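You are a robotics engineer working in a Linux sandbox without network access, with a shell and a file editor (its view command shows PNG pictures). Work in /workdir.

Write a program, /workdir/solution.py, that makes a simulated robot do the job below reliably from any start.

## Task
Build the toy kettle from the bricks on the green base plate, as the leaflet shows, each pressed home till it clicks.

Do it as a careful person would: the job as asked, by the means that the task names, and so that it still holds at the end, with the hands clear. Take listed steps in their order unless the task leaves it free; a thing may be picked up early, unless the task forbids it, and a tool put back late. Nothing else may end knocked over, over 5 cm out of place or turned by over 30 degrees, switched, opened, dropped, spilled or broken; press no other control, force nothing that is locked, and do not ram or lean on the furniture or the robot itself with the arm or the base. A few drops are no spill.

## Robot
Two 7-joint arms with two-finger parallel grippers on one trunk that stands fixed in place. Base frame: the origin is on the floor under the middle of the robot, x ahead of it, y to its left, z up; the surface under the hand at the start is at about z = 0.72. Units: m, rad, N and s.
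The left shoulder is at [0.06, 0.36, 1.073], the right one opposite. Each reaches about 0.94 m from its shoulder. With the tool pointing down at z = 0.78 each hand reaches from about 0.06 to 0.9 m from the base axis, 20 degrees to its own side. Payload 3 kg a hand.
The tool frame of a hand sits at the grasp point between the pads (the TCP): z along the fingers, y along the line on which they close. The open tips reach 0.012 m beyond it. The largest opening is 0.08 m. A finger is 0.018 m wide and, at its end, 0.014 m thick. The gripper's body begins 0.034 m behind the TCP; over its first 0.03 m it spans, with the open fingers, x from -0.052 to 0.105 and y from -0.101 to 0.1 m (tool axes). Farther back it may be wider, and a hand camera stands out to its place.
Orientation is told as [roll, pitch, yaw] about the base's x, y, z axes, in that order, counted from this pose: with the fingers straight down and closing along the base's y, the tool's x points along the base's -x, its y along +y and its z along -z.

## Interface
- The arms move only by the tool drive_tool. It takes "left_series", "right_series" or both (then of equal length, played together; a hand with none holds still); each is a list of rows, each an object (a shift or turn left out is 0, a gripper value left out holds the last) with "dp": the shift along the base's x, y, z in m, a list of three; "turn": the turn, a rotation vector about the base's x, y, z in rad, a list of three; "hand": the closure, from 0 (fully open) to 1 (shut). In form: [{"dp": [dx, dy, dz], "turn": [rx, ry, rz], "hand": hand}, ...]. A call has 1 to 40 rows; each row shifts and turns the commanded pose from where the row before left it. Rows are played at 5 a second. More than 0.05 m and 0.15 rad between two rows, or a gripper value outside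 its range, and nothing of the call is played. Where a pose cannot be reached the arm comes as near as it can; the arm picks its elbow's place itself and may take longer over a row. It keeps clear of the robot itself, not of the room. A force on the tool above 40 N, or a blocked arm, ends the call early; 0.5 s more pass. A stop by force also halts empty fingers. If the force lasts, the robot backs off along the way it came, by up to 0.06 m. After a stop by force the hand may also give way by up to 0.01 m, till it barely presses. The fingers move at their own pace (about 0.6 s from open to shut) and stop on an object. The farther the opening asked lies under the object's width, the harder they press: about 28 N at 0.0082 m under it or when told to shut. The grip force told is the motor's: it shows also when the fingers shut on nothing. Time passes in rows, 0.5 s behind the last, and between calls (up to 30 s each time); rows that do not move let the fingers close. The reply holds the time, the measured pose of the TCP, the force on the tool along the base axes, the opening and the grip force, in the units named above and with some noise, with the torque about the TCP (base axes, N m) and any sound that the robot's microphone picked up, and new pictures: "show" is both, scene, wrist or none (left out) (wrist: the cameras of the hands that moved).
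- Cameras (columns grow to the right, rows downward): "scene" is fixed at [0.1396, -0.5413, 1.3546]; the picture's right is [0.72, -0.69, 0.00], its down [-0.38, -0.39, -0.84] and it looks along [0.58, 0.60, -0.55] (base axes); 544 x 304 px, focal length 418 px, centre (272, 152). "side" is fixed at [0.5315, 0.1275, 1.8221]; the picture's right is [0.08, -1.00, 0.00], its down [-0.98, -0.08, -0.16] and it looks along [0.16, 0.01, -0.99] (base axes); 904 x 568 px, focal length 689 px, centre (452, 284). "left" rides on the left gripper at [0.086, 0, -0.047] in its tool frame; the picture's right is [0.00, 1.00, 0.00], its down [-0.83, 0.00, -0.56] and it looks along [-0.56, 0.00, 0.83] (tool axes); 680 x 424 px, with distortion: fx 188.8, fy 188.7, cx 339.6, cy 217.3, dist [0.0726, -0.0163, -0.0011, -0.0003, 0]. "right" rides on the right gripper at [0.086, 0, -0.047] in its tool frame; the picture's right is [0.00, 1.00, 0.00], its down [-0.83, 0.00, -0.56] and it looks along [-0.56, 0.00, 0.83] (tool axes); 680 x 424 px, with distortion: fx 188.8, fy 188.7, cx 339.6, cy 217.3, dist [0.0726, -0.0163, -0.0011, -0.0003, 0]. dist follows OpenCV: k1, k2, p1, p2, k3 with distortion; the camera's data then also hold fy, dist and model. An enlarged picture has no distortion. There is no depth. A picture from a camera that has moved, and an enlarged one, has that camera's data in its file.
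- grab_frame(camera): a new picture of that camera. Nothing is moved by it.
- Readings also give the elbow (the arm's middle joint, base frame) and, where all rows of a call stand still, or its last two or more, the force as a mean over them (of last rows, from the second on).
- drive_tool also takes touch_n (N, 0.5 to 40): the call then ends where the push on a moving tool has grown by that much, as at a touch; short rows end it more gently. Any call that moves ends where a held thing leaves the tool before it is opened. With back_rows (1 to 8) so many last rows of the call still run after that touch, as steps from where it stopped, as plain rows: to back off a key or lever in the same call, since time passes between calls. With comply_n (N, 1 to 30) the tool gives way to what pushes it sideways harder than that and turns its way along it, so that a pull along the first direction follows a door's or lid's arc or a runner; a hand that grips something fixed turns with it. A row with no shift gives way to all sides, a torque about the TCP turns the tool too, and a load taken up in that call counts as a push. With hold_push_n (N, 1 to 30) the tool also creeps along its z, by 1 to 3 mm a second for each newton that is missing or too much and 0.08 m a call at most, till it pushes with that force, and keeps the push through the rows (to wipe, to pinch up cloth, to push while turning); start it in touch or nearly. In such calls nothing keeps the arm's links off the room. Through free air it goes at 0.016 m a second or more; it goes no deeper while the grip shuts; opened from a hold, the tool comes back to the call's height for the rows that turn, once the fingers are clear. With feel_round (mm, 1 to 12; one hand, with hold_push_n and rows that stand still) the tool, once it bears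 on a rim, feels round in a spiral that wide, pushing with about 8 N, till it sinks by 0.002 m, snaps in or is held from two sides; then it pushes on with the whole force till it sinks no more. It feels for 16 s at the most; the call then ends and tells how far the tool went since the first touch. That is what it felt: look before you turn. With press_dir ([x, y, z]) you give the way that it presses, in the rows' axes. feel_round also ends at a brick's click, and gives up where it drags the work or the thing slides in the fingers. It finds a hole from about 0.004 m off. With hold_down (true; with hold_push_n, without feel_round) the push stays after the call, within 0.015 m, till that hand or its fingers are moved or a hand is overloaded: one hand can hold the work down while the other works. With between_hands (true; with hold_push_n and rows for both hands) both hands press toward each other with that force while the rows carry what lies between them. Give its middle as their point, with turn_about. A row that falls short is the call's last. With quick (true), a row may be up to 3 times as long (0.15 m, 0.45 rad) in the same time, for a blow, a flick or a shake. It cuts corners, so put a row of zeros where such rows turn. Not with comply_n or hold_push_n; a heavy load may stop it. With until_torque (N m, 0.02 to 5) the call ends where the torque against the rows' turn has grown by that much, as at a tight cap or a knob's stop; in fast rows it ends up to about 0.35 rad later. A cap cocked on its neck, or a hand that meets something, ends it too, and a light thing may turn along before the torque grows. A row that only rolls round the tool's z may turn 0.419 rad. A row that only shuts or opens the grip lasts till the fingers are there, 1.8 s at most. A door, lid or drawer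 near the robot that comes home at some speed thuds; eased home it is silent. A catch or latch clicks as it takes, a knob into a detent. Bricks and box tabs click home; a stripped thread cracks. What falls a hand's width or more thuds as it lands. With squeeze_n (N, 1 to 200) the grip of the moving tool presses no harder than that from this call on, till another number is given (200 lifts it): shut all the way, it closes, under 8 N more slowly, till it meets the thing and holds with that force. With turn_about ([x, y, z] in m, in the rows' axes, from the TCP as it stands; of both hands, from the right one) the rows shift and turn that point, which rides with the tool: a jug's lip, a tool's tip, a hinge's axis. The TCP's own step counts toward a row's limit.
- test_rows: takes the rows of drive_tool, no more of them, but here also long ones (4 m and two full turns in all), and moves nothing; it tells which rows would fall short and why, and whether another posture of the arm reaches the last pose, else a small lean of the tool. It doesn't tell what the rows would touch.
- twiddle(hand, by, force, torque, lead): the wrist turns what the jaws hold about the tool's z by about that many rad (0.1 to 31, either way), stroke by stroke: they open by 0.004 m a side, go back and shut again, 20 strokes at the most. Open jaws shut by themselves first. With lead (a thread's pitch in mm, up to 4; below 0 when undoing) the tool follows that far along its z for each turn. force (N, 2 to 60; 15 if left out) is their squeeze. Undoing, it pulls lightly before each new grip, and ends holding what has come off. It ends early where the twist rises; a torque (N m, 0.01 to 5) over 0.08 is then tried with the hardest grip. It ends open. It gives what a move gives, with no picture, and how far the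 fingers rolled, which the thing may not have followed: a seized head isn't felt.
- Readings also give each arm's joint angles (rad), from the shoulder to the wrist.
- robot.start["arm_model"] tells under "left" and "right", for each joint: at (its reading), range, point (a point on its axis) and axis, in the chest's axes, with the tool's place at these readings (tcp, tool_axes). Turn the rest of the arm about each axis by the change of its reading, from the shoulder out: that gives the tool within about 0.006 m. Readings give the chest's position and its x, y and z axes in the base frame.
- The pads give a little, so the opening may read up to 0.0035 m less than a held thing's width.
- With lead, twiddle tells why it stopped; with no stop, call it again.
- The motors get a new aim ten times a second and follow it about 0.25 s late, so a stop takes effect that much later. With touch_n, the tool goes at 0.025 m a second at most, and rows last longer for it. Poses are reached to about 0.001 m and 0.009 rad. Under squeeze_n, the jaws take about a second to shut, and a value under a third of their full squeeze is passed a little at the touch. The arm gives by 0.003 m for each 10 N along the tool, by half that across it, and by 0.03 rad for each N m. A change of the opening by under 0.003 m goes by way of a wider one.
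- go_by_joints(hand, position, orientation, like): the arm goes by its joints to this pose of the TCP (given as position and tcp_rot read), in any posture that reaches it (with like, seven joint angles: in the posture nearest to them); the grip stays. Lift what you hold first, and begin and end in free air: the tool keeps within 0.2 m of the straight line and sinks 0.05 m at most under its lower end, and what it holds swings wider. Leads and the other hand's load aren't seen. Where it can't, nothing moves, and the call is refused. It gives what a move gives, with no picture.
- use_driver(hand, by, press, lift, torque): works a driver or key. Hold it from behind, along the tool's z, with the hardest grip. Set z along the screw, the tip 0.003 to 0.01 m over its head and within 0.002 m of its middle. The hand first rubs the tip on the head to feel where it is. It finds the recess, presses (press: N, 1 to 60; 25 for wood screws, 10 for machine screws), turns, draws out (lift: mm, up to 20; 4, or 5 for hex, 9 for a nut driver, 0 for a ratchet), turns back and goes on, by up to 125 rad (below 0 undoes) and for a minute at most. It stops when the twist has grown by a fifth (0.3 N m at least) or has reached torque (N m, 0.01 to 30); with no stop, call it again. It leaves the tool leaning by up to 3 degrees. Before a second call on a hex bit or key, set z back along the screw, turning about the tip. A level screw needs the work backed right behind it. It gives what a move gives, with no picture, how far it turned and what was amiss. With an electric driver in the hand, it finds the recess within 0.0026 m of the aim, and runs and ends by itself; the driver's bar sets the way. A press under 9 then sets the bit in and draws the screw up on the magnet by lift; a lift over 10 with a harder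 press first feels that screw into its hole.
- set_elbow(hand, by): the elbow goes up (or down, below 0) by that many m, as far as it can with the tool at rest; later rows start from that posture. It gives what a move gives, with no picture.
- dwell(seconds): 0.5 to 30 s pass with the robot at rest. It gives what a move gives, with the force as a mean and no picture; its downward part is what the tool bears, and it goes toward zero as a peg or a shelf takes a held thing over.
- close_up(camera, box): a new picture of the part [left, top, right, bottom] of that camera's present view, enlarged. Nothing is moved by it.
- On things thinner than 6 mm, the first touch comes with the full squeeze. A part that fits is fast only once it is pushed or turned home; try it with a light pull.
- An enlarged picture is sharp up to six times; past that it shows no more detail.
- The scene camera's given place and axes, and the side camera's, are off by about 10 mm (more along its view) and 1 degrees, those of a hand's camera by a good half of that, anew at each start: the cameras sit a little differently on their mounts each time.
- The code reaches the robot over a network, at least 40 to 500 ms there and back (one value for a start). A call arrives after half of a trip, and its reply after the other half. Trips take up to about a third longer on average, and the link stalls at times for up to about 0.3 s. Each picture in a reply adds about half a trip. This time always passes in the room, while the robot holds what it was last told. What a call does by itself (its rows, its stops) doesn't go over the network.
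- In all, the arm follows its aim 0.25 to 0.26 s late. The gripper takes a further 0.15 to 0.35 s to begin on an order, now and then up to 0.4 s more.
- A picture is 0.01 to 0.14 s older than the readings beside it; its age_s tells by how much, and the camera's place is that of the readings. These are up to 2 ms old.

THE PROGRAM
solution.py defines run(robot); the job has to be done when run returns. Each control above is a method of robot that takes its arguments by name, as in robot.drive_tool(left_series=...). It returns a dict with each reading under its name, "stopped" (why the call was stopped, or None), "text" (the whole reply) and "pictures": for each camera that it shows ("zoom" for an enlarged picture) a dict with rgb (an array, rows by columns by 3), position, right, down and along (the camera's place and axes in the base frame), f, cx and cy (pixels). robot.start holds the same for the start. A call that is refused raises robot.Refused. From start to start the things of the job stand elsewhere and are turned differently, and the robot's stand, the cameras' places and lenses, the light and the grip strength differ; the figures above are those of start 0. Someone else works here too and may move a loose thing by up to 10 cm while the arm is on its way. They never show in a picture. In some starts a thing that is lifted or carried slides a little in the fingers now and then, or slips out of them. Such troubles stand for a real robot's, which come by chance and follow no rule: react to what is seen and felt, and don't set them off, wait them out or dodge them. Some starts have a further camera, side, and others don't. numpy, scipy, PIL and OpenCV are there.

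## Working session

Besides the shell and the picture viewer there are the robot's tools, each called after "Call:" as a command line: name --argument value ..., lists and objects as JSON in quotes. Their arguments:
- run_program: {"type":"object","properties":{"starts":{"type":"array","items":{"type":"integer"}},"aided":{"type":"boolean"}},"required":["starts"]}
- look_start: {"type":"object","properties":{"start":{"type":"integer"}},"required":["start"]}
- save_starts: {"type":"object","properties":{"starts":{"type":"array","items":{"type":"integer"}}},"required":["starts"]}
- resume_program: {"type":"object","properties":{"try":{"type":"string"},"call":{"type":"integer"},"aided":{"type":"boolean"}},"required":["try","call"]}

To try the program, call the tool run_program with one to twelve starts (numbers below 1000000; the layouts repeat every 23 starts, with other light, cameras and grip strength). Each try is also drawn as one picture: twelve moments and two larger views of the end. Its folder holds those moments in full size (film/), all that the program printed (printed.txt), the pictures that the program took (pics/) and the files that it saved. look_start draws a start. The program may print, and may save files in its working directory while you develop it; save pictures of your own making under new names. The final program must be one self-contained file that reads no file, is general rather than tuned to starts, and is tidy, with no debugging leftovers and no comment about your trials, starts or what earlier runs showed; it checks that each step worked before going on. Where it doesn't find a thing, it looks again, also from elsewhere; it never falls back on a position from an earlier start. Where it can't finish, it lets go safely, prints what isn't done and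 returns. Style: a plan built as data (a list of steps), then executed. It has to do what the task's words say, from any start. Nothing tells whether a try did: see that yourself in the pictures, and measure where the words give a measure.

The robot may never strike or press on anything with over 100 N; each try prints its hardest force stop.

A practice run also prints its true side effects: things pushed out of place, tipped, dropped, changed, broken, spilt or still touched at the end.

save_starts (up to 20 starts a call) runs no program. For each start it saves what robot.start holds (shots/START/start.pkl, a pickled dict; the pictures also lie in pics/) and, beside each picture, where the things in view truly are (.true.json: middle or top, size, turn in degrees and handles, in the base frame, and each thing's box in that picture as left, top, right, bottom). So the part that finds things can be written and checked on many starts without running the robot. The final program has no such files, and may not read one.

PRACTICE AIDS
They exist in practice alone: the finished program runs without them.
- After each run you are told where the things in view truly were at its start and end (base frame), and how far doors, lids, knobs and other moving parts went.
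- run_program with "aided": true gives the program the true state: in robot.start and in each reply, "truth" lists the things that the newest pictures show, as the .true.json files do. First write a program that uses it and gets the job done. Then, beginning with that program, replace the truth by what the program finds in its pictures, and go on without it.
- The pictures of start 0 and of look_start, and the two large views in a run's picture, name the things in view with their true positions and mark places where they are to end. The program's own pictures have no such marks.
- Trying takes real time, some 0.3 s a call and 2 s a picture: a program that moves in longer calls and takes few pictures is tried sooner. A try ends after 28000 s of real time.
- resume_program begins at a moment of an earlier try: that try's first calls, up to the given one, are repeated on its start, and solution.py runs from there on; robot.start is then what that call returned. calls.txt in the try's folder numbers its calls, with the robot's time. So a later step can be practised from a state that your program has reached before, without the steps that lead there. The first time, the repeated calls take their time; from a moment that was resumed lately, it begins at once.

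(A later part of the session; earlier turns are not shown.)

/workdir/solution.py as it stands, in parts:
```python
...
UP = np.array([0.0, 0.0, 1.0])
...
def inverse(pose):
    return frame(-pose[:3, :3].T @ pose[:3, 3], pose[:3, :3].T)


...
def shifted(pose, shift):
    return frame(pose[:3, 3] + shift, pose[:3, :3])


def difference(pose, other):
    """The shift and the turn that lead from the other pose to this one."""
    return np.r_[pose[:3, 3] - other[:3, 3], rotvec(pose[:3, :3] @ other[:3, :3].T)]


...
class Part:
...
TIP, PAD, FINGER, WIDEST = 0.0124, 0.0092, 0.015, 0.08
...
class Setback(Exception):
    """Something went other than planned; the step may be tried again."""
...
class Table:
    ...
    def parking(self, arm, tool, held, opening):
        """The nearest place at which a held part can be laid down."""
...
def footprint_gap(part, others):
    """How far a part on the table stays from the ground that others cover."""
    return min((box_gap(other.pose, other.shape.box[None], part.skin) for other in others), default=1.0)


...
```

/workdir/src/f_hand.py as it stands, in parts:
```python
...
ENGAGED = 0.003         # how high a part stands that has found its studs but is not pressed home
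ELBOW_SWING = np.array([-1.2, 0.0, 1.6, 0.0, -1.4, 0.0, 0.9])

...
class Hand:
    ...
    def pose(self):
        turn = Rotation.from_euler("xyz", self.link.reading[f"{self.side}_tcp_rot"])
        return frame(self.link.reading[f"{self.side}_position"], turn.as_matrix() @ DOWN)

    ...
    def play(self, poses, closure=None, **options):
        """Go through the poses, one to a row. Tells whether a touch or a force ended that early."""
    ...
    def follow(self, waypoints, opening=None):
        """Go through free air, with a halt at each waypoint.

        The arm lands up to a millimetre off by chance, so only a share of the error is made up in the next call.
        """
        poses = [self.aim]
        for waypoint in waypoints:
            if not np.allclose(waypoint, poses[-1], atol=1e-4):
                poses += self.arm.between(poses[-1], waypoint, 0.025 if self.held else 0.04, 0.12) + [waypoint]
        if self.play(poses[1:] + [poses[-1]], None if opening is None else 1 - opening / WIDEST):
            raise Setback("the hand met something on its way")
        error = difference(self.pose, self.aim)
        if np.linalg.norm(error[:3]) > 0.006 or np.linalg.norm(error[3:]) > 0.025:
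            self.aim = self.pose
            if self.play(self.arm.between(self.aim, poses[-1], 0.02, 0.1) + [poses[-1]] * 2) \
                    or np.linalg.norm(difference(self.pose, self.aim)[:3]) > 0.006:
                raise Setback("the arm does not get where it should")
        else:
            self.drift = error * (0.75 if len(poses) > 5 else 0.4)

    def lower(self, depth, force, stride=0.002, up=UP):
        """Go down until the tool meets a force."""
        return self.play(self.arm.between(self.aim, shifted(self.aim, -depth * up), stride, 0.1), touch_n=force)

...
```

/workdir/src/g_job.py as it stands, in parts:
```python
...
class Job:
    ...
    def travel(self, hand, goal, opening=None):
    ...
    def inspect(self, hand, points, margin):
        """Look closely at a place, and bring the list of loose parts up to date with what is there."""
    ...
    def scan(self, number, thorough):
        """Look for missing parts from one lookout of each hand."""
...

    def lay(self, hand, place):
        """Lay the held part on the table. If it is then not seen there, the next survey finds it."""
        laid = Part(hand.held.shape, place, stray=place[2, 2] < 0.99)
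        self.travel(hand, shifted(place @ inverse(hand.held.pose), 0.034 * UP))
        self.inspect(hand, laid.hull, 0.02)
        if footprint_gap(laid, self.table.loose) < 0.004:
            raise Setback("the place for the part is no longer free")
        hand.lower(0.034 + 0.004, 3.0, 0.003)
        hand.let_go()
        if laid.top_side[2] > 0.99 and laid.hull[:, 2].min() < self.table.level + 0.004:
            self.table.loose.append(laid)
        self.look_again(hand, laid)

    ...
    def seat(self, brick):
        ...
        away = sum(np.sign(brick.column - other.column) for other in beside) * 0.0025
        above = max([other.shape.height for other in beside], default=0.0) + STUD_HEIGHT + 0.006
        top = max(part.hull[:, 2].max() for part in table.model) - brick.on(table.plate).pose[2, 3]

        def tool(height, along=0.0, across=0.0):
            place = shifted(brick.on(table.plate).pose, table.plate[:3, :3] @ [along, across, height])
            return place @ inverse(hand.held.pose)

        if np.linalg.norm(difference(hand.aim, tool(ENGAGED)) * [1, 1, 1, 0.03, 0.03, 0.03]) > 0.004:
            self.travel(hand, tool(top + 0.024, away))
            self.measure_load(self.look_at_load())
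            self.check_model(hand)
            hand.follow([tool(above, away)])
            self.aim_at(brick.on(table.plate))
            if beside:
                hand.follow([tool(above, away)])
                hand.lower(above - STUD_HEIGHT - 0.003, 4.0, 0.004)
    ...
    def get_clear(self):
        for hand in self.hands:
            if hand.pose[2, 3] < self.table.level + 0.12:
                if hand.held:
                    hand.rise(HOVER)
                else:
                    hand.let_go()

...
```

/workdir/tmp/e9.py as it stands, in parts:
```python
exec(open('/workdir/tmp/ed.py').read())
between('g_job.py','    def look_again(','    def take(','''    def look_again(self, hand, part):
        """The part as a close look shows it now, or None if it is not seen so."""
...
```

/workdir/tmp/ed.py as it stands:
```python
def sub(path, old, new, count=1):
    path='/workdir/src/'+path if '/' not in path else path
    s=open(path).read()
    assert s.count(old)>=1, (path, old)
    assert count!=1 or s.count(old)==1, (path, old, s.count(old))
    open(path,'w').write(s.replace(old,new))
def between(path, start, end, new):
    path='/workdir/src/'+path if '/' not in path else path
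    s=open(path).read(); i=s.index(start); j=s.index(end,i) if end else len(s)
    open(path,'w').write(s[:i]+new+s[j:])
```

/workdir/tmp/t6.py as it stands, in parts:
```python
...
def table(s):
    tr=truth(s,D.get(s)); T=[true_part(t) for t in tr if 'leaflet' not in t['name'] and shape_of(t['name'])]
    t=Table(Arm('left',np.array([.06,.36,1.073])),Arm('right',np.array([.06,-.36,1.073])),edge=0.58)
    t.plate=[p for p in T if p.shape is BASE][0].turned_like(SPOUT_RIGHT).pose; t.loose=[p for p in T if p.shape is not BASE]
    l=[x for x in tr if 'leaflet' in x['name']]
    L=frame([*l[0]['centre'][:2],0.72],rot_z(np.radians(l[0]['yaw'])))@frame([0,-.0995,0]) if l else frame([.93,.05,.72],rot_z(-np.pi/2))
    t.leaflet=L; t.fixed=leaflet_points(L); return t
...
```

```bash
cd /workdir && python - <<'E'
exec(open('tmp/ed.py').read())
sub('f_hand.py','''        if self.play(poses[1:] + [poses[-1]], None if opening is None else 1 - opening / WIDEST):
            raise Setback("the hand met something on its way")
''','''        if self.play(poses[1:] + [poses[-1]], None if opening is None else 1 - opening / WIDEST):
            reached = np.argmin([np.linalg.norm(difference(pose, self.aim) * POSE_WEIGHTS) for pose in poses])
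            back = poses[max(reached - 1, 0)::-1][:5]
            self.play(self.arm.between(self.aim, back[0], 0.02, 0.1) + back)
            raise Setback("the hand met something on its way")
''')
sub('f_hand.py','''ELBOW_SWING =''','''POSE_WEIGHTS = np.array([1.0, 1.0, 1.0, 0.03, 0.03, 0.03])
ELBOW_SWING =''')
sub('g_job.py','* [1, 1, 1, 0.03, 0.03, 0.03])','* POSE_WEIGHTS)')
sub('g_job.py','''    def lay(self, hand, place):
        """Lay the held part on the table. If it is then not seen there, the next survey finds it."""
        laid = Part(hand.held.shape, place, stray=place[2, 2] < 0.99)
        self.travel(hand, shifted(place @ inverse(hand.held.pose), 0.034 * UP))
        self.inspect(hand, laid.hull, 0.02)
        if footprint_gap(laid, self.table.loose) < 0.004:
            raise Setback("the place for the part is no longer free")
        hand.lower(0.034 + 0.004, 3.0, 0.003)
''','''    def lay(self, hand, place, leeway=0.008):
        """Lay the held part on the table. If it is then not seen there, the next survey finds it."""
        laid, tool = Part(hand.held.shape, place, stray=place[2, 2] < 0.99), place @ inverse(hand.held.pose)
        self.travel(hand, shifted(tool, 0.034 * UP))
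        self.inspect(hand, laid.hull, 0.04)
        if footprint_gap(laid, self.table.loose) < 0.004:
            raise Setback("the place for the part is no longer free")
        hand.lower(0.034 + 0.004, 3.0, 0.003)
        if hand.pose[2, 3] > tool[2, 3] + leeway:
            raise Setback(f"the {laid.shape.name} met something before the table")
''')
sub('g_job.py','''            if hand.held:
                self.lay(hand, self.table.parking(hand.arm, hand.aim, hand.held, hand.opening))
''','''            if hand.held:
                self.scan(0, thorough=False)
                self.lay(hand, self.table.parking(hand.arm, hand.aim, hand.held, hand.opening), leeway=np.inf)
''')
E
./build.sh; cat src/d_finding.py; awk 'length>120' solution.py | head -3
```

```text
# ---------------------------------------------------------------------------- finding

LIKELY, FAIR, SURE = 0.35, 0.47, 0.55       # qualities of a fit
LEAST_EVIDENCE = 40


def square(radius):
    return np.ones((int(radius) * 2 + 1,) * 2, np.uint8)


def patches(view, mask):
    """The connected patches of a mask that lie mostly within the picture."""
    mask = cv2.morphologyEx(mask.astype(np.uint8), cv2.MORPH_CLOSE, square(view.focal / 200))
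    for contour in cv2.findContours(mask, cv2.RETR_EXTERNAL, cv2.CHAIN_APPROX_NONE)[0]:
        if len(contour) > 30 and view.contains(contour[:, 0]).mean() > 0.8:
            yield cv2.drawContours(np.zeros_like(mask), [contour], -1, 1, -1).astype(bool)


def outline_guesses(view, shape, mask, level, screened=False):
    """The poses on the table in which the shape covers most of a patch, with that share."""
    height = level + shape.height / 2
    border = cv2.convexHull(cv2.findNonZero(mask.astype(np.uint8)))
    possible = cv2.fillConvexPoly(np.zeros(mask.shape, np.uint8), border, 1) | screened
    gain = np.where(possible, mask, -1.0).astype(np.float32)
    ground = view.on_level(border[:, 0], height)
    centre = (ground.min(axis=0) + ground.max(axis=0)) / 2
    half = np.ptp(ground, axis=0).max() / 2 + np.hypot(*shape.half) + 0.01
    if half > 0.3:
        return []
    cell = max(0.001, half / 90)
    steps = np.arange(-half, half, cell)
    grid = centre + np.stack([*np.meshgrid(steps, steps), np.zeros((len(steps),) * 2)], axis=2)
    pixels = view.project(grid)
    plan = view.sample(gain, pixels) * view.contains(pixels, 0)
    guesses = []
    for yaw in np.arange(0, 2 * np.pi / shape.symmetry - 1e-6, np.radians(4)):
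        pose = frame([*centre[:2], level], rot_z(yaw))
        hull = (view.on_level(view.project(apply(pose, shape.hull)), height) - grid[0, 0])[:, :2] / cell
        start = np.floor(hull.min(axis=0))
        size = np.minimum(np.ceil(hull.max(axis=0) - start + 1).astype(int), len(steps))
        template = cv2.fillConvexPoly(np.zeros(size[::-1], np.float32),
                                      cv2.convexHull(((hull - start) * 8).astype(np.int32)), 1.0, shift=3)
        cover = cv2.GaussianBlur(cv2.matchTemplate(plan, template, cv2.TM_CCORR), (0, 0), 1.5)
        _, best, _, place = cv2.minMaxLoc(cover)
        guesses.append((best / max(np.sum(plan > 0.5), 1), Part(shape, shifted(pose, [*(place - start) * cell, 0]))))
    return distinct(guesses, 6 if shape.sloped else 2)


def distinct(guesses, count):
    """The best of some (merit, part) pairs, no two of them turned nearly alike."""
    kept = []
    for merit, part in sorted(guesses, key=lambda guess: -guess[0]):
        n = part.shape.symmetry
        if all(abs(wrap(n * (heading(part.pose) - heading(other.pose)))) > 0.3 * n for _, other in kept):
            kept.append((merit, part))
    return kept[:count]


def fit_nearby(view, part, others):
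    """Fit a part; where that fits poorly, try it half a stud to either side as well."""
    first = fit(view, [part], others)
    if first.quality > 0.65 or not part.shape.long:
        return first
    fits = [fit(view, [replace(part, pose=part.pose @ frame([x, 0, 0]))], others) for x in (-0.007, 0.007)]
    return max([first, *fits], key=lambda part: part.quality)


def find_coloured(view, shapes, level, allowed, others):
    for mask in patches(view, (view.colours[shapes[0].colour] > 0.5) & allowed):
        whole = mask.sum()
        while mask.sum() > max(0.08 * whole, 60):
            guesses = [guess for shape in shapes for guess in outline_guesses(view, shape, mask, level)]
            best = max((cover for cover, _ in guesses), default=0.0)
            fits = [(cover, fit_nearby(view, part, others)) for cover, part in guesses if cover > max(0.7 * best, 0.1)]
            _, part = max(fits, key=lambda pair: pair[0] * pair[1].quality ** 2, default=(0, None))
            if part is None or part.quality < LIKELY:
                break
            yield part
            mask = mask & ~view.silhouette(part.hull, 2)


def find_white(view, shapes, level, allowed, others, face=UPRIGHT):
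    """White hardly differs from the table, so it is sought by its edges around small dark spots."""
    shape, = shapes
    lying, height = shape.lying(face)[0], level + shape.height
    grey = np.log(view.rgb.mean(axis=2) + 10)
    scale = view.scale(view.on_level(view.size / 2, height))
    plain = cv2.erode(((view.colours["white"] > 0.6) & allowed).astype(np.uint8), square(3))
    dark = np.minimum(cv2.morphologyEx(grey, cv2.MORPH_BLACKHAT, square(0.004 * scale)), 0.6)
    dark = cv2.morphologyEx(dark, cv2.MORPH_OPEN, square(0.0007 * scale))
    detail = cv2.GaussianBlur(dark * plain, (0, 0), 0.009 * scale)
    slopes = cv2.merge([cv2.Sobel(grey, cv2.CV_32F, *order) * plain / 8 for order in ((1, 0), (0, 1))])
    shifts = np.array(list(product(np.arange(-14, 15) * 0.001, repeat=2)))
    for _ in range(5):
        pixel = np.array(cv2.minMaxLoc(detail)[3])
        centre = view.on_level(pixel, height)
        cv2.circle(detail, pixel.tolist(), int(0.03 * view.scale(centre)), 0.0, -1)
        moves = shifts * view.scale(centre)
        guesses = []
        for yaw in np.radians(np.arange(0, 90, 7.5)):
            part = Part(shape, frame([*centre[:2], level], rot_z(yaw)) @ lying)
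            edges = visible_edges(view, [part], others)
            if len(edges.points) > (100 if face == UPRIGHT else 60):
                pixels, normals = edges.project(view, part.pose)
                rise = np.sum(view.sample(slopes, pixels[None] + moves[:, None]) * normals, axis=2)
                merit = np.clip(np.where(edges.types == HOLE, 2 * rise, np.abs(rise)), -0.04, 0.04).mean(axis=1)
                moved = view.on_level(pixel + moves[merit.argmax()], height)
                guesses.append((merit.max(), replace(part, pose=shifted(part.pose, moved - centre))))
        for _, part in distinct(guesses, 2 if face == UPRIGHT else 1):
            part = fit(view, [part], others, reach=0.002)
            holes = view.sample(dark, view.project(apply(part.pose, shape.tops))[None])[0]
            if view.share(part) > 0.6 and (np.sort(holes)[1] > 0.05 if face == UPRIGHT else part.quality > LIKELY):
                yield part


def open_ground(view, screens):
    return ~np.any([view.silhouette(points) for points in screens], axis=0)


def find_parts(view, level, others=(), screens=(), expected=(), least=SURE):
    """The loose parts that stand on the table in full view. Others and screens are known things."""
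    allowed = open_ground(view, [*screens, *(other.hull for other in others if other.shape is not BASE)])
    candidates = [fit(view, [part], others) for part in expected if view.shows(part, 0.8)]
    for colour in sorted({shape.colour for shape in LOOSE_SHAPES}):
        finder = find_white if colour == "white" else find_coloured
        candidates += finder(view, [shape for shape in LOOSE_SHAPES if shape.colour == colour], level, allowed, others)
    found = []
    for part in sorted(candidates, key=lambda part: (LIKELY - part.quality) * len(part.shape.points)):
        if (part.quality >= least and view.shows(part, 0.9) and view.share(part) > 0.35
                and not any(part.overlaps(other) for other in found)
                and not any(part.enters(other, 0.002) for other in others)):
            found.append(part if part.stray else replace(part, pose=levelled(part.pose, level)))
    return found


def find_plate(view, level, axes, bricks=(), least=SURE):
    """The base plate, turned roughly like these axes, as a camera of uncertain seat sees it, or None."""
    green, coloured = view.colours["green"] > 0.5, view.colours["white"] < 0.5
    masks = {np.sum(mask & green): mask & green for source in (green, coloured) for mask in patches(view, source)}
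    fits = []
    for area in sorted(area for area in masks if area > 200)[-4:]:
        guesses = [guess for lift in (-0.012, 0.0, 0.012)
                   for guess in outline_guesses(view, BASE, masks[area], level + lift, coloured & ~green)]
        for cover, part in sorted(guesses, key=lambda guess: -guess[0])[:3]:
            if cover > 0.6:
                rough = fit(view, model(part.turned_like(axes).pose, bricks), freedom=ANY_WAY, reach=0.005)
                fits.append(fit(view, model(rough.pose, bricks), freedom=ANY_WAY))
    return max((part for part in fits if part.quality >= least), key=lambda part: part.quality, default=None)


def fit_model(view, plate, bricks, others, freedom=ON_TABLE):
    """The model about where it was; if it fits poorly there, it is tried some way to all sides as well."""
    fits = (fit(view, model(plate @ frame([x, y, 0]), bricks), others, freedom, reach=0.004)
            for x, y in product((0, -0.006, 0.006), repeat=2))
    first = next(fits)
    return first if first.quality > 0.68 else max([first, *fits], key=lambda part: part.evidence)


def stud_off(view, seen, bricks, others):
    """Whether a fitted model would fit still better a whole stud to some side."""
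    fits = (fit(view, model(seen.pose @ frame([x, y, 0]), bricks), others)
            for x, y in ((PITCH, 0), (-PITCH, 0), (0, PITCH), (0, -PITCH)))
    return any(part.quality > seen.quality and part.evidence > seen.evidence for part in fits)


def unexplained(view, colour, known, screens):
    """The larger patches of a colour that no known thing accounts for."""
    scale = view.scale(view.on_level(view.size / 2, known[0].pose[2, 3]))
    mask = view.colours[colour] > 0.5
    for points in (*screens, *(part.hull for part in known if part.shape.colour == colour)):
        mask &= ~view.silhouette(points, int(0.001 * scale) + 1)
    speck = cv2.getStructuringElement(cv2.MORPH_ELLIPSE, square(0.0015 * scale).shape)
    mask = cv2.morphologyEx(mask.astype(np.uint8), cv2.MORPH_OPEN, speck)
    _, labels, stats, _ = cv2.connectedComponentsWithStats(mask)
    areas = np.r_[0, stats[1:, cv2.CC_STAT_AREA]]
    return (areas > 0.2 * areas.max())[labels]


def touching_planes(view, colour, mask, known):
    """Planes through the eye that touch a patch, each with the trust that the part really ends there."""
    border = cv2.convexHull(cv2.findNonZero(mask.astype(np.uint8)))[:, 0]
    margin = int(0.003 * view.scale(view.on_level(border.mean(axis=0), known[0].pose[2, 3]))) + 1
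    trust = np.zeros(mask.shape)
    trust[margin:-margin, margin:-margin] = 1.0
    for part in known[1:]:
        beside = view.silhouette(part.hull, margin)
        trust[beside] = np.minimum(trust[beside], 0.003 if part.shape.colour == colour else 0.1)
    for angle in np.arange(16) * np.pi / 8:
        way = np.array([np.cos(angle), np.sin(angle)])
        pixel = border[np.argmax(border @ way)]
        normal = unit(np.cross(*view.rays([pixel + [-way[1], way[0]], pixel])))
        yield normal, normal @ view.eye, trust[pixel[1], pixel[0]]


def positions_between(shape, planes, level, turns):
    """For each turn: the misfit and the position with which a shape best fills the room between planes and table."""
    normals, offsets, trust = map(np.array, zip(*planes, (-UP, -level, 3.0)))
    touching = np.r_[np.ones(len(planes)), 0.0]
    turned = (normals @ turns).astype(np.float32)
    room = offsets - reduce(np.maximum, (turned @ point for point in shape.extremes.astype(np.float32)))
    weights = np.tile(np.minimum(trust, touching) + 0.01, (len(turns), 1))
    squares = (normals[:, :, None] * normals[:, None]).reshape(-1, 9)
    for _ in range(8):
        stiffness, pull = (weights @ squares).reshape(-1, 3, 3), (weights * room) @ normals
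        positions = np.linalg.solve(stiffness, pull[..., None])[..., 0]
        beyond = positions @ normals.T - room
        weights = np.where(beyond > 0, trust, touching) / np.hypot(1, beyond / 0.002) + 1e-4
    return np.sum(weights * beyond ** 2, axis=1), positions


def coloured_strays(views, shape, level, known, screens):
    """Poses, turned in any way, that agree with the outlines of a part in several views."""
    masks = [(view, unexplained(view, shape.colour, known, screens)) for view in views]
    planes = [plane for view, mask in masks if mask.any() for plane in touching_planes(view, shape.colour, mask, known)]
    if len(planes) < 32:
        return []
    upright = [rot_z(yaw) for yaw in np.radians(np.arange(0, 360, 3))]
    turns = Rotation.random(20000, random_state=0).as_matrix()
    nudges = rot(np.random.default_rng(0).normal(0, 0.05, (20000, 3)))
    best = np.argsort(positions_between(shape, planes, level, turns)[0])[:1000]
    turns = np.concatenate([nudges @ np.repeat(turns[best], 20, axis=0), upright])
    misfits, positions = positions_between(shape, planes, level, turns)
    guesses = []
    for i in np.argsort(misfits * (1.5 - 0.5 * turns[:, 2, 2] ** 3))[:3000]:
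        guess = Part(shape, frame(positions[i], turns[i]))
        if not any(guess.enters(part, 0.003) for part in known) and all(
                angle_between(guess.turned_like(other.pose[:3, :3]).pose, other.pose) > 0.2 for other in guesses):
            guesses.append(guess)
            if len(guesses) == 30:
                break
    return guesses


def white_strays(views, shape, level, known, screens):
    """Poses on any face near the table, and with the studs up at any height to which the known things reach."""
    heights = np.arange(level, max(part.hull[:, 2].max() for part in known) + 0.01, 0.0106)
    lies = [*product(heights, [UPRIGHT]), *product(heights[:2], range(1, len(shape.lies)))]
    for view, (height, face) in product(views, lies):
        for part in find_white(view, [shape], height, open_ground(view, screens), known, face):
            yield fit(view, [part], known, ANY_WAY)


def find_stray(views, shape, level, known, screens):
    """A part that several views show lying in any way, also on other things, or None."""
    def best(guesses, reach, count):
        fits = [fit(views[0], [guess], known, ANY_WAY, reach=reach, more_views=views[1:]) for guess in guesses]
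        fits = [part for part in fits if not any(part.enters(other, reach - 0.001) for other in known)]
        return sorted(fits, key=lambda part: -part.evidence)[:count]

    finder = white_strays if shape.colour == "white" else coloured_strays
    rough = best(finder(views, shape, level, known, screens), 0.005, 6)
    turn_over = frame([0, 0, shape.height], shape.lies[ON_STUDS])
    for part in best(rough + [replace(part, pose=part.pose @ turn_over) for part in rough], 0.003, 1):
        if part.quality >= FAIR and part.evidence >= LEAST_EVIDENCE:
            return replace(part, stray=True)
    return None


def calibrate(sightings):
    """From (camera name, view, plate) triples: each camera's true seat, the plate's pose, the misfit."""
    names = sorted({name for name, _, _ in sightings})
    guess = sightings[0][2].pose
    matches = []
    for name, view, plate in sightings:
        plate = plate.turned_like(guess[:3, :3])
        edges = visible_edges(view, [plate])
        pixels, normals, offsets, weights = match_edges(view, edges, plate.pose, 2.0)
        matches.append((name, view, edges.points, pixels + normals * offsets[:, None], normals, weights))

    def unpack(x):
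        seats = {name: frame(seat[:3], rot(seat[3:])) for name, seat in zip(names, x[4:].reshape(-1, 6))}
        return seats, frame(guess[:3, 3] + x[:3], rot_z(heading(guess) + x[3]))

    def misfits(x):
        seats, pose = unpack(x)
        for name, view, points, pixels, normals, weights in matches:
            local = apply(inverse(view.given @ seats[name]) @ pose, points)
            seen = view.focal * local[:, :2] / local[:, 2:] + view.middle
            yield weights * np.sum((seen - pixels) * normals, axis=1)

    solved = least_squares(lambda x: np.concatenate([*misfits(x), 30 * x[4:]]), np.zeros(4 + 6 * len(names)),
                           loss="soft_l1", f_scale=0.7, x_scale=0.01)
    return *unpack(solved.x), max(np.mean(np.abs(misfit)) for misfit in misfits(solved.x))


LEAFLET_WIDTH, LEAFLET_LENGTH, LEAFLET_DEPTH = 0.42, 0.305, 0.195
LEAFLET_RISE = np.array([0.0, np.sin(np.radians(30)), np.cos(np.radians(30))])
PRINT_MIDDLE, PRINT_WIDTH = 0.011, 0.282


def find_leaflet(views, level, plate):
    """The pose of the leaflet's lower edge: the plane on which two views of its prints agree."""
    inks = [cv2.merge([view.colours[ink] * ~view.silhouette(plate.hull, 3) for ink in ("green", "red", "blue")])
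            for view in views]

    def agreement(place, cell):
        pose = frame([place[0], plate.pose[1, 3], level], rot_z(3 * place[1] - np.pi / 2))
        across, up = np.meshgrid(np.arange(-0.34, 0.34, cell), np.arange(0.015, 0.2, cell))
        points = apply(pose, across[..., None] * [1, 0, 0] + up[..., None] * LEAFLET_RISE)
        first, second = (view.sample(ink, view.project(points)) for view, ink in zip(views, inks))
        return first * second, across, up, pose

    best = plate.pose[0, 3] + 0.25, 0.0
    for stride, count, cell, used in ((0.014, 14, 0.008, 1), (0.004, 6, 0.003, 3), (0.001, 3, 0.002, 3)):
        steps = np.arange(-count, count + 1) * stride
        best = max(product(best[0] + steps, best[1] + steps),
                   key=lambda place: agreement(place, cell)[0][..., :used].sum())
    both, across, up, pose = agreement(best, 0.002)
    lowest = across[(both[..., 0] > 0.3) & (up < 0.1)]
    if len(lowest) < 100:
        return None
    left, right = np.percentile(lowest, [2, 98])
    return pose @ frame([(left + right) / 2 - PRINT_MIDDLE, 0, 0]) if abs(right - left - PRINT_WIDTH) < 0.03 else None


def find_table_edge(view, level):
    """How far ahead the table begins: the sharpest line that runs right across the picture."""
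    ahead, across = np.arange(0.45, 0.65, 0.001), view.eye[1] + np.arange(-0.2, 0.2, 0.002)
    grid = np.stack([*np.meshgrid(ahead, across), np.full((len(across), len(ahead)), level)], axis=2)
    change = np.linalg.norm(np.diff(view.sample(view.rgb, view.project(grid)), axis=1), axis=2)
    sharpness = np.percentile(change, 30, axis=0)
    return ahead[np.flatnonzero(sharpness > 0.6 * sharpness.max())[-1]]


    if a[0][0].isupper() and not ((_DROP or _TUMBLE) and (a[0].startswith('Drop') or 'dropped' in a[0])): _b.print(' '.join(map(str,a)).replace('Setback while trying to','!').replace(' brick','').replace('two-by-','x')[:110])
    if isinstance(x,Part): return f'<{x.shape.name[:14]} {x.pose[:3,3]*1e3} {np.degrees(heading(x.pose)):.1f} q{x.quality:.2f}>'
    if isinstance(x,Grip): return f'<grip c{x.cost:.1f} {x.before[:3,3]*1e3} sw{np.degrees(swing_and_yaw(x.before)[0]).round()} y{np.degrees(swing_and_yaw(x.before)[1]):.0f} o{x.opening*1e3:.0f}>'
```

Call:
run_program --starts '[123,124,125,126,127,128,129,130,131,132,133,134]'

```text
start 123: the program ran to its end; ended at 659 s after 361 calls; force stops 1, the hardest at 40 N; side effects: none; picture: runs/034_start123/film.png
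truly, at the start (base frame, m): green base plate middle [0.77, 0.049, 0.725], turned -75.0 degrees; red two-by-six brick middle [0.834, -0.204, 0.732], turned -116.0 degrees; red two-by-eight brick middle [0.756, 0.359, 0.732], turned -67.0 degrees; white two-by-two brick middle [0.866, -0.11, 0.732], turned 54.0 degrees; red two-by-two sloped brick middle [0.907, 0.397, 0.732], turned -106.0 degrees; red two-by-two sloped brick middle [0.841, 0.288, 0.732], turned 124.0 degrees; red two-by-two sloped brick middle [0.846, 0.373, 0.732], turned -98.0 degrees; yellow two-by-two building plate middle [0.628, -0.116, 0.725], turned -69.0 degrees; blue one-by-two brick middle [0.634, 0.348, 0.732], turned 107.0 degrees; blue one-by-two brick middle [0.718, 0.461, 0.732], turned 72.0 degrees; blue two-by-four arch brick middle [0.656, -0.028, 0.732], turned -102.0 degrees; yellow two-by-two building plate middle [0.694, 0.258, 0.725], turned 98.0 degrees
truly, at the end (base frame, m): green base plate middle [0.769, 0.049, 0.725], turned -75.0 degrees; red two-by-six brick middle [0.765, 0.065, 0.738], turned -75.0 degrees; red two-by-eight brick middle [0.769, 0.049, 0.757], turned -75.0 degrees; white two-by-two brick middle [0.765, 0.065, 0.777], turned 15.0 degrees; red two-by-two sloped brick middle [0.773, 0.034, 0.777], turned -75.0 degrees; red two-by-two sloped brick middle [0.757, 0.095, 0.777], turned 105.0 degrees; red two-by-two sloped brick middle [0.781, 0.003, 0.776], turned 105.0 degrees; yellow two-by-two building plate middle [0.765, 0.065, 0.789], turned -75.0 degrees; blue one-by-two brick middle [0.771, 0.041, 0.796], turned 15.0 degrees; blue one-by-two brick middle [0.759, 0.088, 0.796], turned 15.0 degrees; blue two-by-four arch brick middle [0.765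, 0.064, 0.815], turned -75.0 degrees; yellow two-by-two building plate middle [0.786, -0.013, 0.789], turned 105.0 degrees
The kettle is built.

start 124: the program ran to its end; ended at 826 s after 417 calls; force stops 0; side effects: none; picture: runs/034_start124/film.png
truly, at the start (base frame, m): green base plate middle [0.752, 0.068, 0.725], turned -70.0 degrees; red two-by-six brick middle [0.772, -0.282, 0.732], turned -85.0 degrees; red two-by-eight brick middle [0.757, 0.321, 0.732], turned -79.0 degrees; white two-by-two brick middle [0.785, -0.064, 0.732], turned 107.0 degrees; red two-by-two sloped brick middle [0.838, 0.483, 0.732], turned -87.0 degrees; red two-by-two sloped brick middle [0.769, 0.208, 0.732], turned 113.0 degrees; red two-by-two sloped brick middle [0.824, 0.356, 0.732], turned -116.0 degrees; yellow two-by-two building plate middle [0.706, -0.135, 0.725], turned -114.0 degrees; blue one-by-two brick middle [0.638, 0.276, 0.732], turned 110.0 degrees; blue one-by-two brick middle [0.669, 0.41, 0.732], turned 108.0 degrees; blue two-by-four arch brick middle [0.771, -0.137, 0.732], turned -81.0 degrees; yellow two-by-two building plate middle [0.692, 0.248, 0.725], turned 93.0 degrees
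truly, at the end (base frame, m): green base plate middle [0.751, 0.068, 0.725], turned -71.0 degrees; red two-by-six brick middle [0.746, 0.083, 0.738], turned -71.0 degrees; red two-by-eight brick middle [0.751, 0.068, 0.757], turned -71.0 degrees; white two-by-two brick middle [0.746, 0.083, 0.776], turned 109.0 degrees; red two-by-two sloped brick middle [0.757, 0.053, 0.777], turned -71.0 degrees; red two-by-two sloped brick middle [0.736, 0.113, 0.777], turned 109.0 degrees; red two-by-two sloped brick middle [0.767, 0.023, 0.776], turned 109.0 degrees; yellow two-by-two building plate middle [0.746, 0.083, 0.789], turned -71.0 degrees; blue one-by-two brick middle [0.754, 0.06, 0.796], turned 19.0 degrees; blue one-by-two brick middle [0.739, 0.106, 0.796], turned 19.0 degrees; blue two-by-four arch brick middle [0.746, 0.083, 0.815], turned -71.0 degrees; yellow two-by-two building plate middle [0.773, 0.007, 0.789], turned 109.0 degrees
! bring the parts and the plate within reach: the blue arch is not where it was
The kettle is built.

start 125: the program ran to its end; ended at 637 s after 369 calls; force stops 1, the hardest at 40 N; side effects: none; picture: runs/034_start125/film.png
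truly, at the start (base frame, m): green base plate middle [0.798, 0.08, 0.725], turned -59.0 degrees; red two-by-six brick middle [0.68, -0.256, 0.732], turned -63.0 degrees; red two-by-eight brick middle [0.757, 0.267, 0.732], turned -82.0 degrees; white two-by-two brick middle [0.782, -0.112, 0.732], turned 78.0 degrees; red two-by-two sloped brick middle [0.859, 0.461, 0.732], turned -85.0 degrees; red two-by-two sloped brick middle [0.845, 0.27, 0.732], turned 75.0 degrees; red two-by-two sloped brick middle [0.748, 0.411, 0.732], turned -98.0 degrees; yellow two-by-two building plate middle [0.731, -0.051, 0.725], turned -110.0 degrees; blue one-by-two brick middle [0.675, 0.387, 0.732], turned 59.0 degrees; blue one-by-two brick middle [0.763, 0.501, 0.732], turned 100.0 degrees; blue two-by-four arch brick middle [0.64, -0.036, 0.732], turned -107.0 degrees; yellow two-by-two building plate middle [0.674, 0.218, 0.725], turned 116.0 degrees
truly, at the end (base frame, m): green base plate middle [0.797, 0.078, 0.725], turned -61.0 degrees; red two-by-six brick middle [0.789, 0.092, 0.738], turned -61.0 degrees; red two-by-eight brick middle [0.797, 0.078, 0.757], turned -61.0 degrees; white two-by-two brick middle [0.789, 0.092, 0.776], turned 29.0 degrees; red two-by-two sloped brick middle [0.805, 0.064, 0.777], turned -61.0 degrees; red two-by-two sloped brick middle [0.774, 0.12, 0.777], turned 119.0 degrees; red two-by-two sloped brick middle [0.821, 0.036, 0.777], turned 119.0 degrees; yellow two-by-two building plate middle [0.828, 0.022, 0.789], turned 119.0 degrees; blue one-by-two brick middle [0.778, 0.113, 0.796], turned 29.0 degrees; blue one-by-two brick middle [0.801, 0.071, 0.796], turned 29.0 degrees; blue two-by-four arch brick middle [0.789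, 0.092, 0.815], turned -61.0 degrees; yellow two-by-two building plate middle [0.789, 0.092, 0.789], turned 119.0 degrees
The kettle is built.

start 126: the program ran to its end; ended at 803 s after 438 calls; force stops 1, the hardest at 40 N; side effects: none; picture: runs/034_start126/film.png
truly, at the start (base frame, m): green base plate middle [0.782, 0.086, 0.725], turned -70.0 degrees; red two-by-six brick middle [0.802, -0.246, 0.732], turned -91.0 degrees; red two-by-eight brick middle [0.735, 0.398, 0.732], turned -91.0 degrees; white two-by-two brick middle [0.848, -0.103, 0.732], turned 96.0 degrees; red two-by-two sloped brick middle [0.925, 0.392, 0.732], turned -59.0 degrees; red two-by-two sloped brick middle [0.801, 0.245, 0.732], turned 103.0 degrees; red two-by-two sloped brick middle [0.81, 0.404, 0.732], turned -112.0 degrees; yellow two-by-two building plate middle [0.696, -0.141, 0.725], turned -81.0 degrees; blue one-by-two brick middle [0.676, 0.348, 0.732], turned 120.0 degrees; blue one-by-two brick middle [0.657, 0.441, 0.732], turned 122.0 degrees; blue two-by-four arch brick middle [0.757, -0.09, 0.732], turned -105.0 degrees; yellow two-by-two building plate middle [0.727, 0.284, 0.725], turned 126.0 degrees
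truly, at the end (base frame, m): green base plate middle [0.783, 0.087, 0.725], turned -70.0 degrees; red two-by-six brick middle [0.778, 0.102, 0.738], turned -70.0 degrees; red two-by-eight brick middle [0.783, 0.087, 0.757], turned -70.0 degrees; white two-by-two brick middle [0.778, 0.102, 0.776], turned 110.0 degrees; red two-by-two sloped brick middle [0.788, 0.071, 0.777], turned -70.0 degrees; red two-by-two sloped brick middle [0.767, 0.132, 0.776], turned 110.0 degrees; red two-by-two sloped brick middle [0.799, 0.041, 0.776], turned 110.0 degrees; yellow two-by-two building plate middle [0.805, 0.026, 0.789], turned -70.0 degrees; blue one-by-two brick middle [0.786, 0.079, 0.796], turned 20.0 degrees; blue one-by-two brick middle [0.769, 0.124, 0.796], turned 20.0 degrees; blue two-by-four arch brick middle [0.778, 0.102, 0.815], turned -70.0 degrees; yellow two-by-two building plate middle [0.778, 0.102, 0.789], turned 110.0 degrees
! set the red xsix at column 2: the part slipped out of the fingers
The kettle is built.

start 127: the program ran to its end; ended at 734 s after 403 calls; force stops 0; side effects: none; picture: runs/034_start127/film.png
truly, at the start (base frame, m): green base plate middle [0.819, 0.113, 0.725], turned -85.0 degrees; red two-by-six brick middle [0.668, -0.258, 0.732], turned -81.0 degrees; red two-by-eight brick middle [0.885, 0.329, 0.732], turned -95.0 degrees; white two-by-two brick middle [0.794, -0.031, 0.732], turned 68.0 degrees; red two-by-two sloped brick middle [0.772, 0.435, 0.732], turned -96.0 degrees; red two-by-two sloped brick middle [0.725, 0.217, 0.732], turned 53.0 degrees; red two-by-two sloped brick middle [0.783, 0.355, 0.732], turned -99.0 degrees; yellow two-by-two building plate middle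 [0.718, -0.151, 0.725], turned -94.0 degrees; blue one-by-two brick middle [0.686, 0.373, 0.732], turned 56.0 degrees; blue one-by-two brick middle [0.644, 0.364, 0.732], turned 77.0 degrees; blue two-by-four arch brick middle [0.718, 0.006, 0.732], turned -99.0 degrees; yellow two-by-two building plate middle [0.641, 0.183, 0.725], turned 118.0 degrees
truly, at the end (base frame, m): green base plate middle [0.819, 0.113, 0.725], turned -85.0 degrees; red two-by-six brick middle [0.818, 0.129, 0.738], turned -85.0 degrees; red two-by-eight brick middle [0.819, 0.114, 0.757], turned -85.0 degrees; white two-by-two brick middle [0.818, 0.129, 0.776], turned 95.0 degrees; red two-by-two sloped brick middle [0.823, 0.066, 0.776], turned 95.0 degrees; red two-by-two sloped brick middle [0.815, 0.161, 0.777], turned 95.0 degrees; red two-by-two sloped brick middle [0.82, 0.098, 0.776], turned -85.0 degrees; yellow two-by-two building plate middle [0.824, 0.05, 0.789], turned -85.0 degrees; blue one-by-two brick middle [0.816, 0.153, 0.796], turned 4.0 degrees; blue one-by-two brick middle [0.82, 0.106, 0.796], turned 5.0 degrees; blue two-by-four arch brick middle [0.818, 0.129, 0.815], turned 95.0 degrees; yellow two-by-two building plate middle [0.818, 0.129, 0.789], turned 94.0 degrees
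! bring the parts and the plate within reach: the red xsix is not where it was
The kettle is built.

start 128: the program ran to its end; ended at 704 s after 395 calls; force stops 0; side effects: none; picture: runs/034_start128/film.png
truly, at the start (base frame, m): green base plate middle [0.76, 0.098, 0.725], turned -108.0 degrees; red two-by-six brick middle [0.847, -0.264, 0.732], turned -95.0 degrees; red two-by-eight brick middle [0.751, 0.424, 0.732], turned -69.0 degrees; white two-by-two brick middle [0.853, -0.042, 0.732], turned 60.0 degrees; red two-by-two sloped brick middle [0.893, 0.35, 0.732], turned -52.0 degrees; red two-by-two sloped brick middle [0.756, 0.223, 0.732], turned 77.0 degrees; red two-by-two sloped brick middle [0.811, 0.268, 0.732], turned -73.0 degrees; yellow two-by-two building plate middle [0.639, -0.121, 0.725], turned -109.0 degrees; blue one-by-two brick middle [0.614, 0.363, 0.732], turned 92.0 degrees; blue one-by-two brick middle [0.641, 0.413, 0.732], turned 114.0 degrees; blue two-by-four arch brick middle [0.752, -0.104, 0.732], turned -99.0 degrees; yellow two-by-two building plate middle [0.715, 0.309, 0.725], turned 110.0 degrees
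truly, at the end (base frame, m): green base plate middle [0.769, 0.101, 0.725], turned -105.0 degrees; red two-by-six brick middle [0.773, 0.116, 0.738], turned -105.0 degrees; red two-by-eight brick middle [0.769, 0.101, 0.757], turned -105.0 degrees; white two-by-two brick middle [0.773, 0.116, 0.776], turned -15.0 degrees; red two-by-two sloped brick middle [0.756, 0.055, 0.777], turned 75.0 degrees; red two-by-two sloped brick middle [0.782, 0.147, 0.776], turned 75.0 degrees; red two-by-two sloped brick middle [0.765, 0.086, 0.776], turned -105.0 degrees; yellow two-by-two building plate middle [0.752, 0.039, 0.789], turned -105.0 degrees; blue one-by-two brick middle [0.78, 0.14, 0.796], turned -16.0 degrees; blue one-by-two brick middle [0.767, 0.093, 0.796], turned -15.0 degrees; blue two-by-four arch brick middle [0.773, 0.116, 0.815], turned -105.0 degrees; yellow two-by-two building plate middle [0.773, 0.116, 0.789], turned 75.0 degrees
! bring the parts and the plate within reach: the part slipped out of the fingers
The kettle is built.

start 129: the program ran to its end; ended at 598 s after 338 calls; force stops 0; side effects: none; picture: runs/034_start129/film.png
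truly, at the start (base frame, m): green base plate middle [0.756, 0.113, 0.725], turned -96.0 degrees; red two-by-six brick middle [0.73, -0.283, 0.732], turned -91.0 degrees; red two-by-eight brick middle [0.765, 0.415, 0.732], turned -96.0 degrees; white two-by-two brick middle [0.799, -0.119, 0.732], turned 69.0 degrees; red two-by-two sloped brick middle [0.88, 0.409, 0.732], turned -100.0 degrees; red two-by-two sloped brick middle [0.763, 0.229, 0.732], turned 94.0 degrees; red two-by-two sloped brick middle [0.83, 0.295, 0.732], turned -125.0 degrees; yellow two-by-two building plate middle [0.648, -0.097, 0.725], turned -100.0 degrees; blue one-by-two brick middle [0.662, 0.342, 0.732], turned 72.0 degrees; blue one-by-two brick middle [0.616, 0.36, 0.732], turned 114.0 degrees; blue two-by-four arch brick middle [0.752, -0.046, 0.732], turned -85.0 degrees; yellow two-by-two building plate middle [0.626, 0.194, 0.725], turned 63.0 degrees
truly, at the end (base frame, m): green base plate middle [0.758, 0.108, 0.725], turned -95.0 degrees; red two-by-six brick middle [0.759, 0.123, 0.738], turned -95.0 degrees; red two-by-eight brick middle [0.758, 0.108, 0.757], turned -95.0 degrees; white two-by-two brick middle [0.759, 0.123, 0.776], turned 85.0 degrees; red two-by-two sloped brick middle [0.757, 0.092, 0.776], turned -95.0 degrees; red two-by-two sloped brick middle [0.762, 0.155, 0.777], turned 85.0 degrees; red two-by-two sloped brick middle [0.754, 0.06, 0.777], turned 85.0 degrees; yellow two-by-two building plate middle [0.759, 0.123, 0.789], turned -95.0 degrees; blue one-by-two brick middle [0.761, 0.147, 0.796], turned -5.0 degrees; blue one-by-two brick middle [0.757, 0.1, 0.796], turned -5.0 degrees; blue two-by-four arch brick middle [0.759, 0.123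, 0.815], turned 85.0 degrees; yellow two-by-two building plate middle [0.753, 0.044, 0.789], turned -4.0 degrees
The kettle is built.

start 130: the program ran to its end; ended at 777 s after 379 calls; force stops 1, the hardest at 40 N; side effects: none; picture: runs/034_start130/film.png
truly, at the start (base frame, m): green base plate middle [0.78, 0.089, 0.725], turned -88.0 degrees; red two-by-six brick middle [0.773, -0.243, 0.732], turned -82.0 degrees; red two-by-eight brick middle [0.768, 0.368, 0.732], turned -87.0 degrees; white two-by-two brick middle [0.864, -0.034, 0.732], turned 81.0 degrees; red two-by-two sloped brick middle [0.849, 0.436, 0.732], turned -87.0 degrees; red two-by-two sloped brick middle [0.913, 0.279, 0.732], turned 115.0 degrees; red two-by-two sloped brick middle [0.794, 0.269, 0.732], turned -73.0 degrees; yellow two-by-two building plate middle [0.63, 0.008, 0.725], turned -106.0 degrees; blue one-by-two brick middle [0.642, 0.366, 0.732], turned 105.0 degrees; blue one-by-two brick middle [0.67, 0.421, 0.732], turned 96.0 degrees; blue two-by-four arch brick middle [0.751, -0.119, 0.732], turned -77.0 degrees; yellow two-by-two building plate middle [0.665, 0.295, 0.725], turned 83.0 degrees
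truly, at the end (base frame, m): green base plate middle [0.78, 0.089, 0.725], turned -87.0 degrees; red two-by-six brick middle [0.779, 0.105, 0.738], turned -87.0 degrees; red two-by-eight brick middle [0.78, 0.089, 0.757], turned -87.0 degrees; white two-by-two brick middle [0.779, 0.105, 0.776], turned 3.0 degrees; red two-by-two sloped brick middle [0.782, 0.041, 0.777], turned 93.0 degrees; red two-by-two sloped brick middle [0.777, 0.137, 0.776], turned 93.0 degrees; red two-by-two sloped brick middle [0.781, 0.073, 0.777], turned -87.0 degrees; yellow two-by-two building plate middle [0.779, 0.105, 0.789], turned -87.0 degrees; blue one-by-two brick middle [0.78, 0.081, 0.796], turned 3.0 degrees; blue one-by-two brick middle [0.777, 0.129, 0.796], turned 3.0 degrees; blue two-by-four arch brick middle [0.779, 0.105, 0.815], turned -87.0 degrees; yellow two-by-two building plate middle [0.783, 0.025, 0.789], turned 3.0 degrees
The kettle is built.

start 131: the program ran to its end; ended at 699 s after 390 calls; force stops 1, the hardest at 40 N; side effects: none; picture: runs/034_start131/film.png
truly, at the start (base frame, m): green base plate middle [0.769, 0.077, 0.725], turned -104.0 degrees; red two-by-six brick middle [0.739, -0.258, 0.732], turned -101.0 degrees; red two-by-eight brick middle [0.733, 0.406, 0.732], turned -97.0 degrees; white two-by-two brick middle [0.838, -0.125, 0.732], turned 106.0 degrees; red two-by-two sloped brick middle [0.879, 0.426, 0.732], turned -114.0 degrees; red two-by-two sloped brick middle [0.807, 0.213, 0.732], turned 100.0 degrees; red two-by-two sloped brick middle [0.796, 0.336, 0.732], turned -122.0 degrees; yellow two-by-two building plate middle [0.64, -0.035, 0.725], turned -85.0 degrees; blue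 one-by-two brick middle [0.745, 0.292, 0.732], turned 102.0 degrees; blue one-by-two brick middle [0.663, 0.47, 0.732], turned 91.0 degrees; blue two-by-four arch brick middle [0.768, -0.087, 0.732], turned -92.0 degrees; yellow two-by-two building plate middle [0.634, 0.182, 0.725], turned 67.0 degrees
truly, at the end (base frame, m): green base plate middle [0.772, 0.087, 0.725], turned -103.0 degrees; red two-by-six brick middle [0.776, 0.103, 0.738], turned -103.0 degrees; red two-by-eight brick middle [0.772, 0.087, 0.757], turned -104.0 degrees; white two-by-two brick middle [0.776, 0.103, 0.777], turned -14.0 degrees; red two-by-two sloped brick middle [0.768, 0.072, 0.777], turned -103.0 degrees; red two-by-two sloped brick middle [0.783, 0.134, 0.777], turned 77.0 degrees; red two-by-two sloped brick middle [0.761, 0.041, 0.777], turned 76.0 degrees; yellow two-by-two building plate middle [0.776, 0.103, 0.789], turned -104.0 degrees; blue one-by-two brick middle [0.77, 0.08, 0.796], turned -13.0 degrees; blue one-by-two brick middle [0.781, 0.126, 0.796], turned -14.0 degrees; blue two-by-four arch brick middle [0.776, 0.103, 0.815], turned 76.0 degrees; yellow two-by-two building plate middle [0.757, 0.025, 0.789], turned -13.0 degrees
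! set the red sloped at column 6: the part slipped out of the fingers
The kettle is built.

start 132: the program ran to its end; ended at 604 s after 353 calls; force stops 0; side effects: none; picture: runs/034_start132/film.png
truly, at the start (base frame, m): green base plate middle [0.77, 0.098, 0.725], turned -74.0 degrees; red two-by-six brick middle [0.741, -0.255, 0.732], turned -88.0 degrees; red two-by-eight brick middle [0.75, 0.427, 0.732], turned -66.0 degrees; white two-by-two brick middle [0.817, -0.145, 0.732], turned 73.0 degrees; red two-by-two sloped brick middle [0.885, 0.398, 0.732], turned -115.0 degrees; red two-by-two sloped brick middle [0.835, 0.222, 0.732], turned 97.0 degrees; red two-by-two sloped brick middle [0.837, 0.299, 0.732], turned -81.0 degrees; yellow two-by-two building plate middle [0.696, -0.041, 0.725], turned -91.0 degrees; blue one-by-two brick middle [0.745, 0.261, 0.732], turned 93.0 degrees; blue one-by-two brick middle [0.632, 0.339, 0.732], turned 74.0 degrees; blue two-by-four arch brick middle [0.752, -0.132, 0.732], turned -96.0 degrees; yellow two-by-two building plate middle [0.758, 0.315, 0.725], turned 71.0 degrees
truly, at the end (base frame, m): green base plate middle [0.77, 0.099, 0.725], turned -75.0 degrees; red two-by-six brick middle [0.765, 0.114, 0.738], turned -75.0 degrees; red two-by-eight brick middle [0.77, 0.099, 0.757], turned -75.0 degrees; white two-by-two brick middle [0.766, 0.114, 0.777], turned 105.0 degrees; red two-by-two sloped brick middle [0.783, 0.053, 0.776], turned 105.0 degrees; red two-by-two sloped brick middle [0.757, 0.145, 0.777], turned 105.0 degrees; red two-by-two sloped brick middle [0.774, 0.083, 0.777], turned -75.0 degrees; yellow two-by-two building plate middle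 [0.766, 0.114, 0.789], turned -75.0 degrees; blue one-by-two brick middle [0.772, 0.091, 0.796], turned -165.0 degrees; blue one-by-two brick middle [0.759, 0.137, 0.796], turned 15.0 degrees; blue two-by-four arch brick middle [0.766, 0.114, 0.815], turned -75.0 degrees; yellow two-by-two building plate middle [0.787, 0.037, 0.789], turned 16.0 degrees
The kettle is built.

start 133: the program ran to its end; ended at 689 s after 376 calls; force stops 2, the hardest at 40 N; side effects: none; picture: runs/034_start133/film.png
truly, at the start (base frame, m): green base plate middle [0.746, 0.114, 0.725], turned -92.0 degrees; red two-by-six brick middle [0.787, -0.251, 0.732], turned -57.0 degrees; red two-by-eight brick middle [0.768, 0.336, 0.732], turned -88.0 degrees; white two-by-two brick middle [0.786, -0.054, 0.732], turned 101.0 degrees; red two-by-two sloped brick middle [0.921, 0.403, 0.732], turned -77.0 degrees; red two-by-two sloped brick middle [0.867, 0.252, 0.732], turned 118.0 degrees; red two-by-two sloped brick middle [0.838, 0.319, 0.732], turned -72.0 degrees; yellow two-by-two building plate middle [0.743, -0.136, 0.725], turned -71.0 degrees; blue one-by-two brick middle [0.673, 0.371, 0.732], turned 103.0 degrees; blue one-by-two brick middle [0.702, 0.444, 0.732], turned 128.0 degrees; blue two-by-four arch brick middle [0.63, -0.087, 0.732], turned -72.0 degrees; yellow two-by-two building plate middle [0.654, 0.312, 0.725], turned 109.0 degrees
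truly, at the end (base frame, m): green base plate middle [0.75, 0.113, 0.725], turned -92.0 degrees; red two-by-six brick middle [0.75, 0.129, 0.738], turned -92.0 degrees; red two-by-eight brick middle [0.75, 0.113, 0.757], turned -92.0 degrees; white two-by-two brick middle [0.75, 0.129, 0.776], turned 88.0 degrees; red two-by-two sloped brick middle [0.748, 0.065, 0.776], turned 88.0 degrees; red two-by-two sloped brick middle [0.751, 0.161, 0.776], turned 88.0 degrees; red two-by-two sloped brick middle [0.749, 0.097, 0.776], turned -92.0 degrees; yellow two-by-two building plate middle [0.75, 0.129, 0.789], turned -92.0 degrees; blue one-by-two brick middle [0.751, 0.153, 0.796], turned -2.0 degrees; blue one-by-two brick middle [0.749, 0.105, 0.796], turned -2.0 degrees; blue two-by-four arch brick middle [0.75, 0.129, 0.815], turned -92.0 degrees; yellow two-by-two building plate middle [0.748, 0.049, 0.789], turned 89.0 degrees
! set the red sloped at column 2: the red sloped is not where it was
The kettle is built.

start 134: the program ran to its end; ended at 602 s after 342 calls; force stops 2, the hardest at 40 N; side effects: none; picture: runs/034_start134/film.png
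truly, at the start (base frame, m): green base plate middle [0.777, 0.09, 0.725], turned -60.0 degrees; red two-by-six brick middle [0.759, -0.288, 0.732], turned -71.0 degrees; red two-by-eight brick middle [0.753, 0.306, 0.732], turned -87.0 degrees; white two-by-two brick middle [0.864, -0.116, 0.732], turned 86.0 degrees; red two-by-two sloped brick middle [0.938, 0.415, 0.732], turned -89.0 degrees; red two-by-two sloped brick middle [0.816, 0.229, 0.732], turned 89.0 degrees; red two-by-two sloped brick middle [0.82, 0.359, 0.732], turned -70.0 degrees; yellow two-by-two building plate middle [0.692, -0.038, 0.725], turned -75.0 degrees; blue one-by-two brick middle [0.698, 0.343, 0.732], turned 80.0 degrees; blue one-by-two brick middle [0.634, 0.351, 0.732], turned 68.0 degrees; blue two-by-four arch brick middle [0.768, -0.091, 0.732], turned -103.0 degrees; yellow two-by-two building plate middle [0.623, 0.282, 0.725], turned 89.0 degrees
truly, at the end (base frame, m): green base plate middle [0.776, 0.09, 0.725], turned -58.0 degrees; red two-by-six brick middle [0.767, 0.103, 0.738], turned -58.0 degrees; red two-by-eight brick middle [0.776, 0.09, 0.757], turned -58.0 degrees; white two-by-two brick middle [0.767, 0.104, 0.776], turned 32.0 degrees; red two-by-two sloped brick middle [0.801, 0.049, 0.777], turned 122.0 degrees; red two-by-two sloped brick middle [0.75, 0.131, 0.776], turned 122.0 degrees; red two-by-two sloped brick middle [0.784, 0.076, 0.776], turned -58.0 degrees; yellow two-by-two building plate middle [0.767, 0.104, 0.789], turned -58.0 degrees; blue one-by-two brick middle [0.78, 0.083, 0.796], turned 32.0 degrees; blue one-by-two brick middle [0.754, 0.124, 0.796], turned 32.0 degrees; blue two-by-four arch brick middle [0.767, 0.104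, 0.815], turned -58.0 degrees; yellow two-by-two building plate middle [0.81, 0.036, 0.789], turned 122.0 degrees
The kettle is built.
```

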